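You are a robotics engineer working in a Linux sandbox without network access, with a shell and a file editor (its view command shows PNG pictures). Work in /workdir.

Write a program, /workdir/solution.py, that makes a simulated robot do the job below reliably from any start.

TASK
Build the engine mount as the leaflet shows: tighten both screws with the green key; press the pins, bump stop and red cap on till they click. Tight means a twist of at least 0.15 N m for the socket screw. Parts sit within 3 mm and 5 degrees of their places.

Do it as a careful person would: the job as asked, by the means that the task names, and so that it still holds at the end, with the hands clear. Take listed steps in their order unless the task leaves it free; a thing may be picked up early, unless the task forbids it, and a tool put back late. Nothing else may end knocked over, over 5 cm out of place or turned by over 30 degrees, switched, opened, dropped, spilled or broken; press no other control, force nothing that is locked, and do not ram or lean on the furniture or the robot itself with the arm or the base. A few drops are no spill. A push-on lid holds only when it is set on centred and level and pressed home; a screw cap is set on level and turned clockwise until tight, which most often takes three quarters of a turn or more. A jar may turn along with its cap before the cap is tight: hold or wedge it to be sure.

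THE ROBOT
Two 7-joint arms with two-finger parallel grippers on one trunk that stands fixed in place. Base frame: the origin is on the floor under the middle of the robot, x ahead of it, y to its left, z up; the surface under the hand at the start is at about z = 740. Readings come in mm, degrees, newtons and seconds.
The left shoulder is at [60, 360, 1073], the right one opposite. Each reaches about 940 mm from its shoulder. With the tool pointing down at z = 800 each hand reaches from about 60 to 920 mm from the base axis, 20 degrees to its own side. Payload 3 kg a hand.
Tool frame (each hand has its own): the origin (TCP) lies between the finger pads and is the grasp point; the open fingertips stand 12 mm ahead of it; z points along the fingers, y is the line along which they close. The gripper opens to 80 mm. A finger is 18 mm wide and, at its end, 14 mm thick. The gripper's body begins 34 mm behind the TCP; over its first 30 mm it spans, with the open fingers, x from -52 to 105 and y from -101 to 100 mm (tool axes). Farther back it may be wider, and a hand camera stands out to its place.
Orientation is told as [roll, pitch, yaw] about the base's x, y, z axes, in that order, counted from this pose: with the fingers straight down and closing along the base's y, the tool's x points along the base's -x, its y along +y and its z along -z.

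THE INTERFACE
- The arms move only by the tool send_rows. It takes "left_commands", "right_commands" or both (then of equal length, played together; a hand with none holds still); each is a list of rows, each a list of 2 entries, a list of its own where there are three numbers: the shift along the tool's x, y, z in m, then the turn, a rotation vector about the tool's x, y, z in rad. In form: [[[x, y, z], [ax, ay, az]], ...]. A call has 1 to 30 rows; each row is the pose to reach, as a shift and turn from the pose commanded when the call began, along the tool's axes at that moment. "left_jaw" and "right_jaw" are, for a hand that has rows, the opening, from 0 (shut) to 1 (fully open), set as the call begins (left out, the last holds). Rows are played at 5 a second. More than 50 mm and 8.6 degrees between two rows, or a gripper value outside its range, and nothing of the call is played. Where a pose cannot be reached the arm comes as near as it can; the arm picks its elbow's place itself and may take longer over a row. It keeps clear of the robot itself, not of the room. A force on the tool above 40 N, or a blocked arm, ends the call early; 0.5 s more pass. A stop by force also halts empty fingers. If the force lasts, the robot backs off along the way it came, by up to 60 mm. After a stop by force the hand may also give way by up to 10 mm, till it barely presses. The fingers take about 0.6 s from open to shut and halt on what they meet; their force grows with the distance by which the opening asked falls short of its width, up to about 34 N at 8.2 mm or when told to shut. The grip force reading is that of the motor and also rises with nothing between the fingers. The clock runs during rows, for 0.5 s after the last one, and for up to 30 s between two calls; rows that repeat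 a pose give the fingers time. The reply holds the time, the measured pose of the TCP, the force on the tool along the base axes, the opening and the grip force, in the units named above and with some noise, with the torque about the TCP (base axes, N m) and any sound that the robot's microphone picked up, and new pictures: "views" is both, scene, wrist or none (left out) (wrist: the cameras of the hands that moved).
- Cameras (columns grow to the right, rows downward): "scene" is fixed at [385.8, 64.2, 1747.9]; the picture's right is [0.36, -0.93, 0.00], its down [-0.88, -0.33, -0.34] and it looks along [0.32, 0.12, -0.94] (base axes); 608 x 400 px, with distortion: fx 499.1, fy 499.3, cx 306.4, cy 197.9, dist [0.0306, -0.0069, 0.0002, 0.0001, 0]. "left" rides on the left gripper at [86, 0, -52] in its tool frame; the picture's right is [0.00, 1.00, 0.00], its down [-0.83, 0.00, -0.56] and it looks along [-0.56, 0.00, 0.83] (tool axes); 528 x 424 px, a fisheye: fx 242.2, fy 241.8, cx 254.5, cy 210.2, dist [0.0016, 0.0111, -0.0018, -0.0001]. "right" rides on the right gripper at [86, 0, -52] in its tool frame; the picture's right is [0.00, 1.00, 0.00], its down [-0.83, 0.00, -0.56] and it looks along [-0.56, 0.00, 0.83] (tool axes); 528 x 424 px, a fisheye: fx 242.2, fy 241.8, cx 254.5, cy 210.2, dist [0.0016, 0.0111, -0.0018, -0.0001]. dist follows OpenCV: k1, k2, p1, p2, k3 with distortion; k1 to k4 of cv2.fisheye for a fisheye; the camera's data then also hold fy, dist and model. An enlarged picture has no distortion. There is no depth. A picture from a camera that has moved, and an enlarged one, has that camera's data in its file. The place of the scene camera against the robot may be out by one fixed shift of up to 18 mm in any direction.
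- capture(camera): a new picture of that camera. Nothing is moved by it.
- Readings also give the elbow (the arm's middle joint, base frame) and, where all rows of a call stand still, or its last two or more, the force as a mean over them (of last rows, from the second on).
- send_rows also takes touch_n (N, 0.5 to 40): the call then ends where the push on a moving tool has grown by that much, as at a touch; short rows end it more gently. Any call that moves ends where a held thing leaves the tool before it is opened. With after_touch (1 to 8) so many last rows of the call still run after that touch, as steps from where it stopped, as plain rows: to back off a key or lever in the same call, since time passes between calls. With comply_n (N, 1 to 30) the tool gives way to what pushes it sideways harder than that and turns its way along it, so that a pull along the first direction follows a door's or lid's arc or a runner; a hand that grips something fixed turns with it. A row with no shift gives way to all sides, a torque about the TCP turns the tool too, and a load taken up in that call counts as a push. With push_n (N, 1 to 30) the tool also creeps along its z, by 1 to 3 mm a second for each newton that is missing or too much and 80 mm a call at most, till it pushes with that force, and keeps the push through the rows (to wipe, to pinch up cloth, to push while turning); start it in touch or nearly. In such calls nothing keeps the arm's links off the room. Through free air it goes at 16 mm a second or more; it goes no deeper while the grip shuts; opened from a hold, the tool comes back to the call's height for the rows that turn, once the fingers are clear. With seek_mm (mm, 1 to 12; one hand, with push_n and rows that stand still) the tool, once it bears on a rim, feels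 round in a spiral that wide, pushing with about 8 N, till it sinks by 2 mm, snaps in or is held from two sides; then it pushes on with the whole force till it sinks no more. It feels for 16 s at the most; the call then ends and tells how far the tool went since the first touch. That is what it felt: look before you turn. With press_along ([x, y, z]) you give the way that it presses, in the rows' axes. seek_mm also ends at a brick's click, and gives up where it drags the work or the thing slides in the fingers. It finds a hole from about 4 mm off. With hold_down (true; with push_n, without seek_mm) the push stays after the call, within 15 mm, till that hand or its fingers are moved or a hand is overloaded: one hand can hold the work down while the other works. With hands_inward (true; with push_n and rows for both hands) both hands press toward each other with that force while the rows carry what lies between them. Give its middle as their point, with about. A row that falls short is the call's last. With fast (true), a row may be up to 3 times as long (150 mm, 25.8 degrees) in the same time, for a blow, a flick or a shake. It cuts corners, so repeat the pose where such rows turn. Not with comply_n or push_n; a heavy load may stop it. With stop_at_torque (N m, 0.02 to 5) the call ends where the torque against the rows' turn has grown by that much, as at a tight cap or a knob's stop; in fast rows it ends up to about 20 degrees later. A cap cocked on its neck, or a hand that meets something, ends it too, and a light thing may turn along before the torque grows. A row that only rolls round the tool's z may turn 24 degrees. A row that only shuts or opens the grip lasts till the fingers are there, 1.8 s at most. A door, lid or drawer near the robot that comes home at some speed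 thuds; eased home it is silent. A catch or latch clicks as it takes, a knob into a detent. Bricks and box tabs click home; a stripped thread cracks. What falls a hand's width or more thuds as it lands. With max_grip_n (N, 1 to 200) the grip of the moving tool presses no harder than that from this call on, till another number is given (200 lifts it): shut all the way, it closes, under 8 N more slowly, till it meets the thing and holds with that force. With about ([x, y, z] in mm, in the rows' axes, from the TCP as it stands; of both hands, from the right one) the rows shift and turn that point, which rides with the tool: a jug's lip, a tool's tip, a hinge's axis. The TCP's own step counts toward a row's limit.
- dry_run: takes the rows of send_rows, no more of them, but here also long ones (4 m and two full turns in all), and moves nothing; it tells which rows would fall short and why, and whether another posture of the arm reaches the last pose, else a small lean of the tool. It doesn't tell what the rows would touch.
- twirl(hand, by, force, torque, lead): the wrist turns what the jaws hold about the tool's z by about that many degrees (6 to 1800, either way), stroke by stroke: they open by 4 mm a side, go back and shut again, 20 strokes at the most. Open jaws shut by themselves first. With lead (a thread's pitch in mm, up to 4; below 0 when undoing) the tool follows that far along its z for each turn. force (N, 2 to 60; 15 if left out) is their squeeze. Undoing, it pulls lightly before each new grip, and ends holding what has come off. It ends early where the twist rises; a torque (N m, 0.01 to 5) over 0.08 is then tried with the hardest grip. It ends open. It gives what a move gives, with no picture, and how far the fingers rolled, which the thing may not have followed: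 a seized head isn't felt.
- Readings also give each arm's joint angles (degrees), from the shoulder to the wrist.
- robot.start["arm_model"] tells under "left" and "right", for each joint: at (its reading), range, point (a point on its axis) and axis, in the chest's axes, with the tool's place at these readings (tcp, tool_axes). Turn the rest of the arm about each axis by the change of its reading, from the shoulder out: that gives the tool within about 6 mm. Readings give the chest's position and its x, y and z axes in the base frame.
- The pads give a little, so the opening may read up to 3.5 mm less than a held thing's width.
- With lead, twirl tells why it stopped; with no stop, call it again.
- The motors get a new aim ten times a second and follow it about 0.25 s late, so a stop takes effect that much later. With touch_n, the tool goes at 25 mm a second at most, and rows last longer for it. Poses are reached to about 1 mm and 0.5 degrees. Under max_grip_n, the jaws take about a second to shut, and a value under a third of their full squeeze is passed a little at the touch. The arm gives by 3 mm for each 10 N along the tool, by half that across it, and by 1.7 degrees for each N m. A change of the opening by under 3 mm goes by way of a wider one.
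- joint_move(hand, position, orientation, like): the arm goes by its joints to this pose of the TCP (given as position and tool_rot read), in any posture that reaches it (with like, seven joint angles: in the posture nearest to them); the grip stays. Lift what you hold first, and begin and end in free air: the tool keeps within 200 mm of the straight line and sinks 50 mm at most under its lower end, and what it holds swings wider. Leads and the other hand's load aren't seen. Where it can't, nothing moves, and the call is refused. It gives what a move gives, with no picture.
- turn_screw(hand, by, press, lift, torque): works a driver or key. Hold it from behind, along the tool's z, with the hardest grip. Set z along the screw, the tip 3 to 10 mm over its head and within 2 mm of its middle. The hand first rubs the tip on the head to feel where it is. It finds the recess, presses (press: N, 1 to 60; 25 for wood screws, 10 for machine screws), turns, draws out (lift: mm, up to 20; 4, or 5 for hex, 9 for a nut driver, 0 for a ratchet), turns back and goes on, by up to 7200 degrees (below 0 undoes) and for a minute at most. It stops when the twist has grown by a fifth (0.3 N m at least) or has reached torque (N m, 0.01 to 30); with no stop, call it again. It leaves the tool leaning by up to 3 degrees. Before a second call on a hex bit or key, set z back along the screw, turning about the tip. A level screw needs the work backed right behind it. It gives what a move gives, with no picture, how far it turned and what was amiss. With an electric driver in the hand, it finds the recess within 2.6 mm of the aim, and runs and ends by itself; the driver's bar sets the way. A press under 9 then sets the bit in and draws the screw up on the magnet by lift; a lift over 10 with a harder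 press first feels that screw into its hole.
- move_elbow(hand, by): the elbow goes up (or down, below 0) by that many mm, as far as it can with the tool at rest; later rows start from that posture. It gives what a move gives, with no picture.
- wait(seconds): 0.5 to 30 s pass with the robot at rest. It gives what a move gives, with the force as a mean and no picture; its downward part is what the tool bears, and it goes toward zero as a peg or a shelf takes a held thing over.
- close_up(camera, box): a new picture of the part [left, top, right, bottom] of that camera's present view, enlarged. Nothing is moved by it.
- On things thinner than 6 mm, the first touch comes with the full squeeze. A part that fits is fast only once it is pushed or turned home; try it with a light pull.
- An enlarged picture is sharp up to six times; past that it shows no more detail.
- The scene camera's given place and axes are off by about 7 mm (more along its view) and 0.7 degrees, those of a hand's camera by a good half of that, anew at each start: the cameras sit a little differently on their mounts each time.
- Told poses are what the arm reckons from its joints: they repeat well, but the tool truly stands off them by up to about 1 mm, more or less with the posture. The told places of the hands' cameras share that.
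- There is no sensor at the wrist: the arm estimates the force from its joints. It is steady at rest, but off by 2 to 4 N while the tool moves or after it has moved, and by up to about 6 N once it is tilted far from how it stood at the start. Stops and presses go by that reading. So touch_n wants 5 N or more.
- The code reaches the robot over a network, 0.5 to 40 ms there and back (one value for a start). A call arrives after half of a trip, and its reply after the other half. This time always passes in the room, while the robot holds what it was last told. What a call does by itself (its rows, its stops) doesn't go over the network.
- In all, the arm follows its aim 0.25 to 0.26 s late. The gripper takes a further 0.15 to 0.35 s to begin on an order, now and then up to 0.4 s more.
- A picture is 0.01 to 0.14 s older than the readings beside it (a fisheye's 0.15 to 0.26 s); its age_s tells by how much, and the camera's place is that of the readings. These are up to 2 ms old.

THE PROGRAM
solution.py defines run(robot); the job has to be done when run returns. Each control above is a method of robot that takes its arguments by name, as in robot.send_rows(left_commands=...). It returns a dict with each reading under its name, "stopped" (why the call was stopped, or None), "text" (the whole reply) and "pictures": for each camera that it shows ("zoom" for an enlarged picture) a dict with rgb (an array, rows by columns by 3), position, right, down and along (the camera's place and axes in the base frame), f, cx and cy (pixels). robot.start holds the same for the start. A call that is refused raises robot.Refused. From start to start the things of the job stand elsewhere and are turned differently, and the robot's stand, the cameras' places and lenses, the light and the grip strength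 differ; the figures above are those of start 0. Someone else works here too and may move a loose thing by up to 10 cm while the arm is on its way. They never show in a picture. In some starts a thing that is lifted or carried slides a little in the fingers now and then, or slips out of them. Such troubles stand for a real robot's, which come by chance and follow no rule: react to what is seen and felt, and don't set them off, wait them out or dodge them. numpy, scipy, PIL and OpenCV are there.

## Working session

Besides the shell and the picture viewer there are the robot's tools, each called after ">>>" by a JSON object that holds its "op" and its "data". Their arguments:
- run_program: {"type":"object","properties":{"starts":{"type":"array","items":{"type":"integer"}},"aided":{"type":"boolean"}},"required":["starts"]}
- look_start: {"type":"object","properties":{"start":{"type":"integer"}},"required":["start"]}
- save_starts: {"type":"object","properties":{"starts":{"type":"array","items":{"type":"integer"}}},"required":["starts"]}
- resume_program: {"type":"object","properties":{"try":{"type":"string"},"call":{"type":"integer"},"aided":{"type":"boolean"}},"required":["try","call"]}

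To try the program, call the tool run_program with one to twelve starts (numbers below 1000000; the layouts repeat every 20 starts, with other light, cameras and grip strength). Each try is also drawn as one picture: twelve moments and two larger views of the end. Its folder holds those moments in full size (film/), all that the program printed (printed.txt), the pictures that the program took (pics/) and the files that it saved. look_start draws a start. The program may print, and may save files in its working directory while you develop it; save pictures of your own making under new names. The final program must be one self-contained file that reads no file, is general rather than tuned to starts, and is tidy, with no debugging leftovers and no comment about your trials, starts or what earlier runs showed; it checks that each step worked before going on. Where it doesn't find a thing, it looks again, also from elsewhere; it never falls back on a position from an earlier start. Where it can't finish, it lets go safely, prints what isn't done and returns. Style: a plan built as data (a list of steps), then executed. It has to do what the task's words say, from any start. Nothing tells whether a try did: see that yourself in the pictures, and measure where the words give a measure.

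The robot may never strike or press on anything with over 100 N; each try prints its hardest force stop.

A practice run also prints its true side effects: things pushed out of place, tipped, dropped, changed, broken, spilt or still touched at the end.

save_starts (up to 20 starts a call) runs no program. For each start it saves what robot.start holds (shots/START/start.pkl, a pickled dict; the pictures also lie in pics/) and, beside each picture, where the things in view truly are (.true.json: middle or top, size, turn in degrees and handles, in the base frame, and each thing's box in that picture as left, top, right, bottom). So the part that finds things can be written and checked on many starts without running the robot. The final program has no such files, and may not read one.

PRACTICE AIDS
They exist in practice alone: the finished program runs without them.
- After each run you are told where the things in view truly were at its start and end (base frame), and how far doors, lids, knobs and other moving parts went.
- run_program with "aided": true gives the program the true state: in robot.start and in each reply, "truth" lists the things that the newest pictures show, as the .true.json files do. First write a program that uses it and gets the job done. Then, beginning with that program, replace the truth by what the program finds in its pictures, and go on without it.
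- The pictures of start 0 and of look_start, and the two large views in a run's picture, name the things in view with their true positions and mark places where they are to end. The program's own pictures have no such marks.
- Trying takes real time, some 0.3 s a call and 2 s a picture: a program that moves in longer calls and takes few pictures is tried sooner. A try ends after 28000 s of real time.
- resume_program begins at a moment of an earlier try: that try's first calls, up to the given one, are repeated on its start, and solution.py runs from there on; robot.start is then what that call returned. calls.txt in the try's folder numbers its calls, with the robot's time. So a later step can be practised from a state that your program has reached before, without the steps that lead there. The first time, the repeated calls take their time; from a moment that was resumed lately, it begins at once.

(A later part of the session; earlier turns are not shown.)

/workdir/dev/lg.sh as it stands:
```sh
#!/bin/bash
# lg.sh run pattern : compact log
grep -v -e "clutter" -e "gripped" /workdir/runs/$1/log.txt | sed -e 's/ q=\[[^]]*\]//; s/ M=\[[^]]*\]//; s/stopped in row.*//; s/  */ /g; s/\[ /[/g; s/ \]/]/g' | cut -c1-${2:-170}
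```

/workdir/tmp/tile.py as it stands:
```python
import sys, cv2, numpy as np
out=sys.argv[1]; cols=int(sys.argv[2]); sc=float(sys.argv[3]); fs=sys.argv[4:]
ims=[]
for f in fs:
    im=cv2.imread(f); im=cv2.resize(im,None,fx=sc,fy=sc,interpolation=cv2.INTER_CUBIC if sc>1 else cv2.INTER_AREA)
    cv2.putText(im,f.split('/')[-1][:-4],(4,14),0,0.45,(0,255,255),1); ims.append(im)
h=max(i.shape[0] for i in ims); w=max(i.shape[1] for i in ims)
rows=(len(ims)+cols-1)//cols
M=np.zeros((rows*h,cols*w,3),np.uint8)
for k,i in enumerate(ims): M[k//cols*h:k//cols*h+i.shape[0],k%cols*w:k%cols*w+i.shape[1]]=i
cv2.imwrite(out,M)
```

```bash
cd /workdir && dev/lg.sh 029_start0 200 | sed -n '/STEP 12/,$p' | grep -v -e found -e tray | cut -c1-165 | head -120
```

```text
[385] == STEP 12 tighten screw 1 t 692.10 cpu 59 23:50:37
[391] pick key <r c180 t-35 w70 tip71.7 turn180 0.55> [857.46 -180.28 744.] [-0.34 -0.37 -0.] 0.73 #60
[396] reference #61 TRUE [-0.64 -0.3 1.4] tilt 0 vs 0
[402] in hand [-1.66 0.06 0.9] [0.1 0.26 0.78] 0.92 #62 TRUE [-1.15 0.25 1.4] tilt 0 vs 0
[402] firm [-0.37 0.05 0.] [0.12 1.88 0.51] 0.73
[404] socket [818.05 84.4 824.] [0.36 -0.81 0.] 0.79 -28.28 #63
[407] lowered True [0.89 0.42 7.11] | p=[818.7 84.8 917.6] F=[-0.5 -0.3 -1.5] w=69.5 
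[407] MISS 1 [0.89 0.42 6.41]
[411] in hand [-1.35 0.04 0.64] [0.01 -1.63 -0.46] 0.86 #64 TRUE [0.51 -0.64 1.29] tilt 2 vs 0
[411] firm [0.57 -0.04 0.] [0.08 0.24 -1.56] 0.74
[413] socket [818.31 84.26 824.] [0.26 -0.14 0.] 0.75 1.33 #65
[416] lowered True [0. 0.98 7.21] | p=[818.4 85.8 917.7] F=[-1. 1.9 -1.6] w=69.5 
[416] MISS 2 [0. 0.98 6.51]
[420] in hand [-2.73 -0.15 0.66] [-0.08 -2.27 -0.37] 0.85 #66 TRUE [0.04 0.35 0.59] tilt 2 vs 0
[420] firm [0.4 -0.18 0.] [-0.06 0.48 -0.62] 0.74
[422] socket [818.4 84.99 824.] [0.08 0.74 0.] 0.72 -0.44 #67
[425] lowered True [0.75 -0.23 7.03] | p=[819.8 85.9 917.5] F=[-1.3 1. -0.1] w=69.5 
[426] felt | p=[819.5 88.8 912.4] F=[-3. -0.3 5.8] w=69.5 the right tool went since the : [-0.4, 3.1, -5.2]
[427] stroke 2 False [2.6 -0.68 -0.11] 825.12 177.00 [-0.36 -0.33 -0.1]
[429] lowered True [0.86 -0.36 6.81] | p=[820.1 85.5 917.1] F=[0.4 2.9 -1.9] w=69.5 
[429] MISS 1 [0.86 -0.36 6.11]
[433] in hand [-2.75 0.09 0.89] [-0.17 -2.86 0.52] 0.87 #68 TRUE [0.64 0.27 1.07] tilt 3 vs 0
[433] firm [1.37 0.09 0.] [-0.16 0.81 -0.25] 0.73
[435] socket [818.01 84.49 823.82] [-0.38 -0.5 0.] 0.75 -3.57 #69
[438] lowered True [0.51 -0.22 6.84] | p=[820.3 86. 917.1] F=[-0.7 1.5 -0.6] w=69.5 
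[438] MISS 2 [0.51 -0.22 6.14]
[442] in hand [-3.75 0.14 0.79] [-0.08 -3.26 1.49] 0.87 #70 TRUE [-1.11 -0.02 1.64] tilt 4 vs 0
[442] firm [0.19 -0. 0.] [0.09 0.19 0.05] 0.73
[444] socket [817.93 84.59 823.82] [-0.08 0.1 0.] 0.78 -0.10 #71
[447] lowered True [1.45 -1.13 6.85] | p=[820.7 85.9 917.1] F=[-0.1 -0.9 0.3] w=69.5 
[448] felt | p=[821.5 89.8 911.7] F=[-3.5 -1.8 7.8] w=69.5 the right tool went since the : [0.9, 3.7, -5.3]
[449] stroke 5 False [2.57 0.07 0.06] 824.65 177.00 [-0.3 -0.04 -0.31]
[451] lowered True [0.56 -0.21 6.73] | p=[819.8 87. 916.5] F=[-0.6 1. -1.6] w=69.5 
[451] MISS 1 [0.56 -0.21 6.03]
[455] in hand [-4.02 0.13 1.15] [-0.01 -3.65 1.34] 0.86 #72 TRUE [-0.45 -0.21 2.02] tilt 4 vs 0
[455] firm [1.46 0.04 0.] [0.11 1.13 0.24] 0.68
[457] socket [817.78 85.4 823.35] [-0.15 0.8 0.] 0.76 -2.45 #73
[460] lowered True [0.15 0.17 6.51] | p=[820.3 89.1 916.2] F=[0.2 0.8 -0.8] w=69.5 
[460] MISS 2 [0.15 0.17 5.81]
[464] in hand [-5.59 0.19 1.15] [-0.17 -4.75 1.23] 0.85 #74 TRUE [-1.64 -0.17 1.24] tilt 5 vs 0
[464] firm [0.3 -0.1 0.] [0.13 0.42 -0.51] 0.67
[466] socket [817.94 85.44 823.35] [0.16 0.04 0.] 0.76 0.67 #75
[469] lowered True [0.23 0.04 6.75] | p=[820.6 89.5 916.4] F=[-0.1 1.1 0.1] w=69.5 
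[470] felt | p=[822.2 91.8 911.4] F=[-0.1 -1.4 7.4] w=69.5 right hand out of reach, appro: row 3 (row 3: the arm is stretched; short by 0.0 mm and 0.0 degrees) the r
[471] stroke 8 False [1.66 -0.26 -0.13] 824.27 177.00 [-0.51 -0.49 -0.1]
[473] lowered True [-0.19 -0.09 6.82] | p=[820. 89.3 916.1] F=[-0.3 1.3 -1.5] w=69.5 
[473] MISS 1 [-0.19 -0.09 6.12]
[477] in hand SLID [-6.55 0.05 1.27] [-0.18 -4.64 1.46] 0.86 #76 TRUE [-2.07 0.1 1.51] tilt 5 vs 0
[477] firm [-0.63 -0.06 0.] [-0.02 0.61 0.41] 0.65
[480] in hand [-0.36 0.05 -0.05] [-0.04 -0.12 0.57] 0.84 #77 TRUE [0.6 -0.53 -0.2] tilt 0 vs 0
[480] firm [-0.64 0.05 0.] [-0.03 -0.34 0.42] 0.84
[482] socket [817.77 85.78 822.97] [-0.17 0.34 0.] 0.71 -9.90 #78
[485] lowered False [0.96 0.44 3.66] | p=[817. 83.8 911.5] F=[-0.6 1.8 3.] w=69.5 
[486] stroke 10 False [1.38 -0.82 0.21] 826.14 177.00 [-0.24 -0.43 -0.13]
[488] lowered False [0.41 1.15 1.89] | p=[816.8 84.3 911.6] F=[0. 2.1 1.6] w=69.5 
[489] stroke 11 False [1.34 -0.69 -0.08] 825.95 177.00 [-0.21 -0.15 -0.12]
[491] lowered True [0.4 0.86 2.08] | p=[817. 83.9 911.6] F=[-0.2 2. 0.1] w=69.5 
[492] stroke 12 False [1.4 -0.75 -0.] 826.03 177.00 [-0.27 -0.02 -0.03]
[494] lowered True [0.39 -0.57 6.79] | p=[816.8 82.9 916.4] F=[-1.3 -0.5 -1.8] w=69.5 
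[494] MISS 1 [0.39 -0.57 6.09]
[498] in hand [0.78 0.09 -0.6] [-0.05 0.22 0.29] 0.83 #79 TRUE [1.28 0.57 -0.22] tilt 0 vs 0
[498] firm [-1.99 0.08 -0.] [-0.05 -2.35 0.39] 0.75
[500] socket [816.48 83.27 824.73] [-1.29 -2.51 -0.] 0.53 2.99 #80
[503] lowered True [0.73 -0.68 6.77] | p=[815.3 78.5 916.2] F=[-2. -1.3 1.3] w=69.5 
[503] MISS 2 [0.73 -0.68 6.07]
[507] in hand [2.83 -0.06 -0.67] [0.07 2.67 -0.34] 0.86 #81 TRUE [2.08 -0.12 0.1] tilt 2 vs 0
[507] firm [0.07 -0.05 -0.] [0.06 0.12 -0.37] 0.77
[509] socket [816.54 83.09 824.73] [0.06 -0.18 -0.] 0.61 -1.00 #82
[512] lowered True [0.31 -0.46 6.77] | p=[814.8 78.5 916.2] F=[-1.1 1.3 -0.8] w=69.5 
[513] felt | p=[816.5 80.8 911.3] F=[0. 1.9 -0.7] w=69.5 the right tool went since the : [1.7, 2.2, -5.0] 
[514] stroke 15 False [1.04 1.76 -0.04] 825.92 177.00 [0.12 -0.34 -0.19]
[516] lowered True [0.35 0.27 6.57] | p=[814.7 79.3 915.9] F=[-0.6 0.8 -0.5] w=69.5 
[516] MISS 1 [0.35 0.27 5.87]
[520] in hand [2.73 -0.09 -0.79] [-0.09 2.78 0.53] 0.85 #83 TRUE [1.37 -0.39 -0.8] tilt 3 vs 0
[520] firm [-0.43 -0.07 -0.] [-0.12 -0.12 0.32] 0.74
[522] socket [816.2 82.6 824.62] [-0.33 -0.49 -0.] 0.43 0.25 #84
[525] lowered True [0.08 -0.71 6.77] | p=[814.3 77.6 916.1] F=[-1. 0.3 -0.6] w=69.5 
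[525] MISS 2 [0.08 -0.71 6.07]
[529] in hand [3.16 -0.01 -0.78] [0.03 2.88 0.32] 0.84 #85 TRUE [2.35 0.56 -0.8] tilt 3 vs 0
[529] firm [0.06 -0.01 -0.] [0.03 0.01 0.2] 0.74
[531] socket [816.41 82.82 824.62] [0.2 0.22 -0.] 0.44 0.54 #86
[534] lowered True [0.87 0.32 6.87] | p=[815.3 78.9 916.2] F=[-1.2 2. -2.3] w=69.5 
[535] felt | p=[814.6 79.9 910.7] F=[3.1 0. 4.2] w=69.5 the right tool went since the : [-0.6, 1.1, -5.4]
[536] stroke 18 False [-0.82 2.12 -0.34] 825.01 177.00 [0.02 -0.35 -0.16]
[538] lowered False [-0.56 -0.2 2.29] | p=[814.1 78.1 910.7] F=[2.6 -0.7 0.7] w=69.5 
[539] stroke 19 False [-1.84 2.32 0.29] 825.59 177.00 [0.1 -0.39 -0.11]
[541] lowered False [-0.32 -0.41 1.71] | p=[814.3 77.9 910.7] F=[-0.9 -0.5 1.4] w=69.5 
[542] stroke 20 False [-1.45 1.95 -0.01] 825.28 177.00 [0.03 -0.19 -0.17]
[544] lowered True [-0.08 0.14 1.92] | p=[814.7 78.2 910.6] F=[-1.1 2.3 -1.8] w=69.5 
[545] stroke 21 False [-0.92 1.82 0.18] 825.39 177.00 [-0.09 -0.08 -0.07]
[547] lowered True [-0.01 0.02 1.7] | p=[814.8 78.4 910.5] F=[-0.7 1.7 -1.4] w=69.5 
[548] stroke 22 False [-0.54 1.48 0.39] 825.49 177.00 [0.2 0.03 -0.1]
[550] lowered False [0.09 0.32 1.63] | p=[814.7 78.3 910.5] F=[0.8 1.7 1.4] w=69.5 
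[551] stroke 23 False [-0.24 1.55 0.07] 825.19 177.00 [0.06 -0.34 -0.07]
[553] lowered False [0.47 0.49 1.54] | p=[814.9 78.4 910.1] F=[0. 1. 1.4] w=69.5 
[554] stroke 24 False [0.35 1.41 0.39] 825.12 177.00 [0.13 -0.44 -0.15]
[556] lowered True [0.53 0.3 1.8] | p=[814.9 78.4 910.3] F=[-0.9 2.2 -1.7] w=69.5 
[557] stroke 25 False [0.27 1.26 0.29] 825.20 177.00 [-0.05 -0.09 -0.29]
[559] lowered True [0.88 0.89 1.75] | p=[814.9 78.5 910.3] F=[0.3 0.2 -1.7] w=69.5 
[560] stroke 26 False [0.57 1.56 0.07] 825.02 177.00 [-0.12 -0.18 -0.07]
[562] lowered True [0.83 1.08 2.04] | p=[814.7 78.6 910.4] F=[0.3 0.5 -1.7] w=69.5 
[563] stroke 27 False [0.85 1.22 0.09] 825.16 177.00 [-0.2 -0.1 -0.01]
[565] lowered False [0.79 1.46 1.82] | p=[814.3 79. 910.3] F=[0.3 4.8 0.7] w=69.5 
[566] stroke 28 False [0.8 1.26 0.25] 825.23 177.00 [-0.04 0.03 -0.16]
[568] lowered True [0.99 1.28 1.63] | p=[814.6 79.1 910.2] F=[-1.3 1.4 -0.2] w=69.5 
[569] stroke 29 False [1.17 1.16 0.19] 825.04 177.00 [-0.18 -0.26 -0.08]
[571] lowered True [-0.27 -0.51 6.85] | p=[813.9 78.2 915.3] F=[-1. -0.1 -1.] w=69.5 
[571] MISS 1 [-0.27 -0.51 6.15]
[575] in hand [4.76 0.13 -2.07] [0.03 4.43 0.44] 0.82 #87 TRUE [3.35 0.48 -2.19] tilt 4 vs 0
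[575] firm [-3.69 0.19 -0.] [-0.05 -3.38 0.19] 0.74
[577] socket [815.88 81.17 823.74] [-0.53 -1.65 -0.] 0.38 -2.24 #88
[580] lowered False [0.71 1.7 2.06] | p=[812. 74.7 909.9] F=[-0.7 4.2 -0.5] w=69.5 
[581] stroke 31 False [-0.5 2.57 0.23] 825.33 177.00 [0.1 -0.03 -0.18]
[583] lowered False [0.83 1.25 1.57] | p=[812.4 74.1 909.7] F=[0.3 2.7 1.1] w=69.5 
[584] stroke 32 False [-0.6 2.77 0.33] 825.23 177.00 [0.1 -0.03 -0.14]
[586] lowered False [0.91 0.94 1.75] | p=[812.6 73.9 909.8] F=[1.1 2.5 2.] w=69.5 
[587] stroke 33 False [-0.83 2.33 0.07] 825.05 177.00 [-0.03 -0.11 -0.13]
[589] lowered False [0.84 0.66 1.86] | p=[812.1 73.5 909.7] F=[-2. 0.8 1.4] w=69.5 
[590] stroke 34 False [-0.93 2.41 0.11] 825.02 177.00 [0.13 -0.06 -0.1]
[592] lowered False [0.91 0.56 2.48] | p=[812.5 73.4 910.3] F=[0.4 1.4 0.6] w=69.5 
```

```bash
cd /workdir && ls runs/029_start6/pics/*zoom.png | head -12 > tmp/l.txt; python3 tmp/tile.py tmp/a.png 6 0.55 $(cat tmp/l.txt); dev/lg.sh 029_start14 175 | sed -n '/STEP 14/,$p' | grep -v -e "let go" -e reference -e choose | cut -c1-150
```

```text
[965] == STEP 14 put the key back t 1877.80 cpu 75 00:19:40
[970] in hand [-1.77 0. -0.53] [-0.03 -0.32 -0.2] 0.89 #140 TRUE [-1.6 1.1 -0.18] tilt 1 vs 1
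[970] firm [-0.23 0. -0.] [-0.02 0.46 -0.14] 0.77
[972] lowered False [0.53 0.29 1.23] | p=[911. -279.9 831.3] F=[1.9 0.9 5.2] w=69.6 head pan, tilt: [-17.2, 36.1]
[974] == STEP 15 press on the pin 1 t 1894.20 cpu 76 00:19:52
[979] sight [813.89 -11.51 783.] [-0.73 -0.3 -0.] 0.94 #141
[983] pick pin <r c310 t20 w13 tip3 turn0 0.99> [811.44 -284.41 756.] [0.14 -0.92 0.] 0.55 #142
[994] in hand [2.83 -0.01 -4.6] [-0. -19.89 0.] 0.26 #144 TRUE [0.18 -0.27 1.] tilt 1 vs 0
[994] firm [-0.75 0.11 0.] [-0. 0. 0.] 0.70
[996] lowered False [0.12 0.21 4.] | p=[814. -10.9 805.2] F=[0.9 -2.5 7.2] w=11.8 head pan, tilt: [-17.2, 36.1]
[997] SOUND heard snap
[997] lowered False [1.08 0.55 8.7] | p=[814.9 -10.6 799.9] F=[-3.4 -3.5 14.8] w=11.8 head pan, tilt: [-17.2, 36.1] heard: snap
[1000] == STEP 16 press on the pin 2 t 1939.20 cpu 77 00:20:24
[1004] sight [812.58 -106.98 783.] [-1.78 0.24 -0.] 0.78 #145
[1008] pick pin <r c160 t10 w13 tip3 turn0 0.99> [763.55 -327.41 756.] [0.17 0.06 -0.] 0.55 #146
[1019] in hand [-0.88 0.01 -0.26] [0. 0.23 0.] 0.82 #148 TRUE [0.16 0.53 0.6] tilt 0 vs 0
[1019] firm [-0.54 0. -0.] [-0. 0. 0.] 0.80
[1021] lowered False [0.35 -0.28 4.2] | p=[813.6 -107.2 804.] F=[0.1 -0.1 8.1] w=11.5 head pan, tilt: [-17.2, 36.1]
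[1022] SOUND heard snap
[1022] lowered False [0.49 -0.08 9.1] | p=[813.7 -107. 798.9] F=[-4. -2.9 15.8] w=11.5 head pan, tilt: [-17.2, 36.1] heard: snap
[1025] == STEP 17 press on the bump stop t 1983.10 cpu 78 00:20:59
[1029] sight [813.59 -43. 783.] [-0.94 0.22 -0.] 0.93 #149
[1033] pick bump stop <r c320 t25 w26 tip2 turn0 0.98> [811.33 -240.54 756.] [0.08 -0.99 -0.] 0.90 #150
[1044] in hand [0.48 0.11 1.2] [-0. 1.06 0.] 0.92 #152 TRUE [0.68 0.27 0.5] tilt 0 vs 0
[1044] firm [-0.53 0.15 0.] [0. -0. 0.] 0.55
[1046] lowered True [0.2 0.27 4.5] | p=[814.8 -43.1 804.] F=[3.5 -0.9 3.5] w=24.4 head pan, tilt: [-17.2, 36.1] 
[1047] SOUND heard snap
[1047] lowered False [0.27 0.46 8.6] | p=[814.8 -42.9 798.1] F=[-5.2 -3.5 15.1] w=24.4 head pan, tilt: [-17.2, 36.1] heard: snap
[1050] == STEP 18 press on the cap t 2020.00 cpu 79 00:21:30
[1054] sight [813.27 -77.29 799.] [-1.17 -0.08 -0.] 0.52 #153
[1058] pick cap <r c330 t-10 w15 tip6 turn0 1.00> [717.92 -223.92 740.] [0.87 -0.35 -0.] 0.73 #154
[1068] in hand [-0.42 -0.13 0.03] [-0. 0.56 0.] 0.88 #156 TRUE [0.46 1.25 0.5] tilt 0 vs 0
[1068] firm [-0.52 -0.13 0.] [-0. 0. 0.] 0.88
[1070] lowered False [-0.15 0.35 0.6] | p=[813.5 -77.7 802.6] F=[3.9 2. 3.] w=14.1 head pan, tilt: [-17.2, 36.1]
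[1071] SOUND heard snap
[1071] lowered False [0.3 1.06 8.9] | p=[813.9 -77. 800.9] F=[-3.7 0.1 17.3] w=14.1 head pan, tilt: [-17.2, 36.1] heard: snap
[1076] placed [-0.02 0.25 -0.46] 0.77 #157
[1078] == END
```

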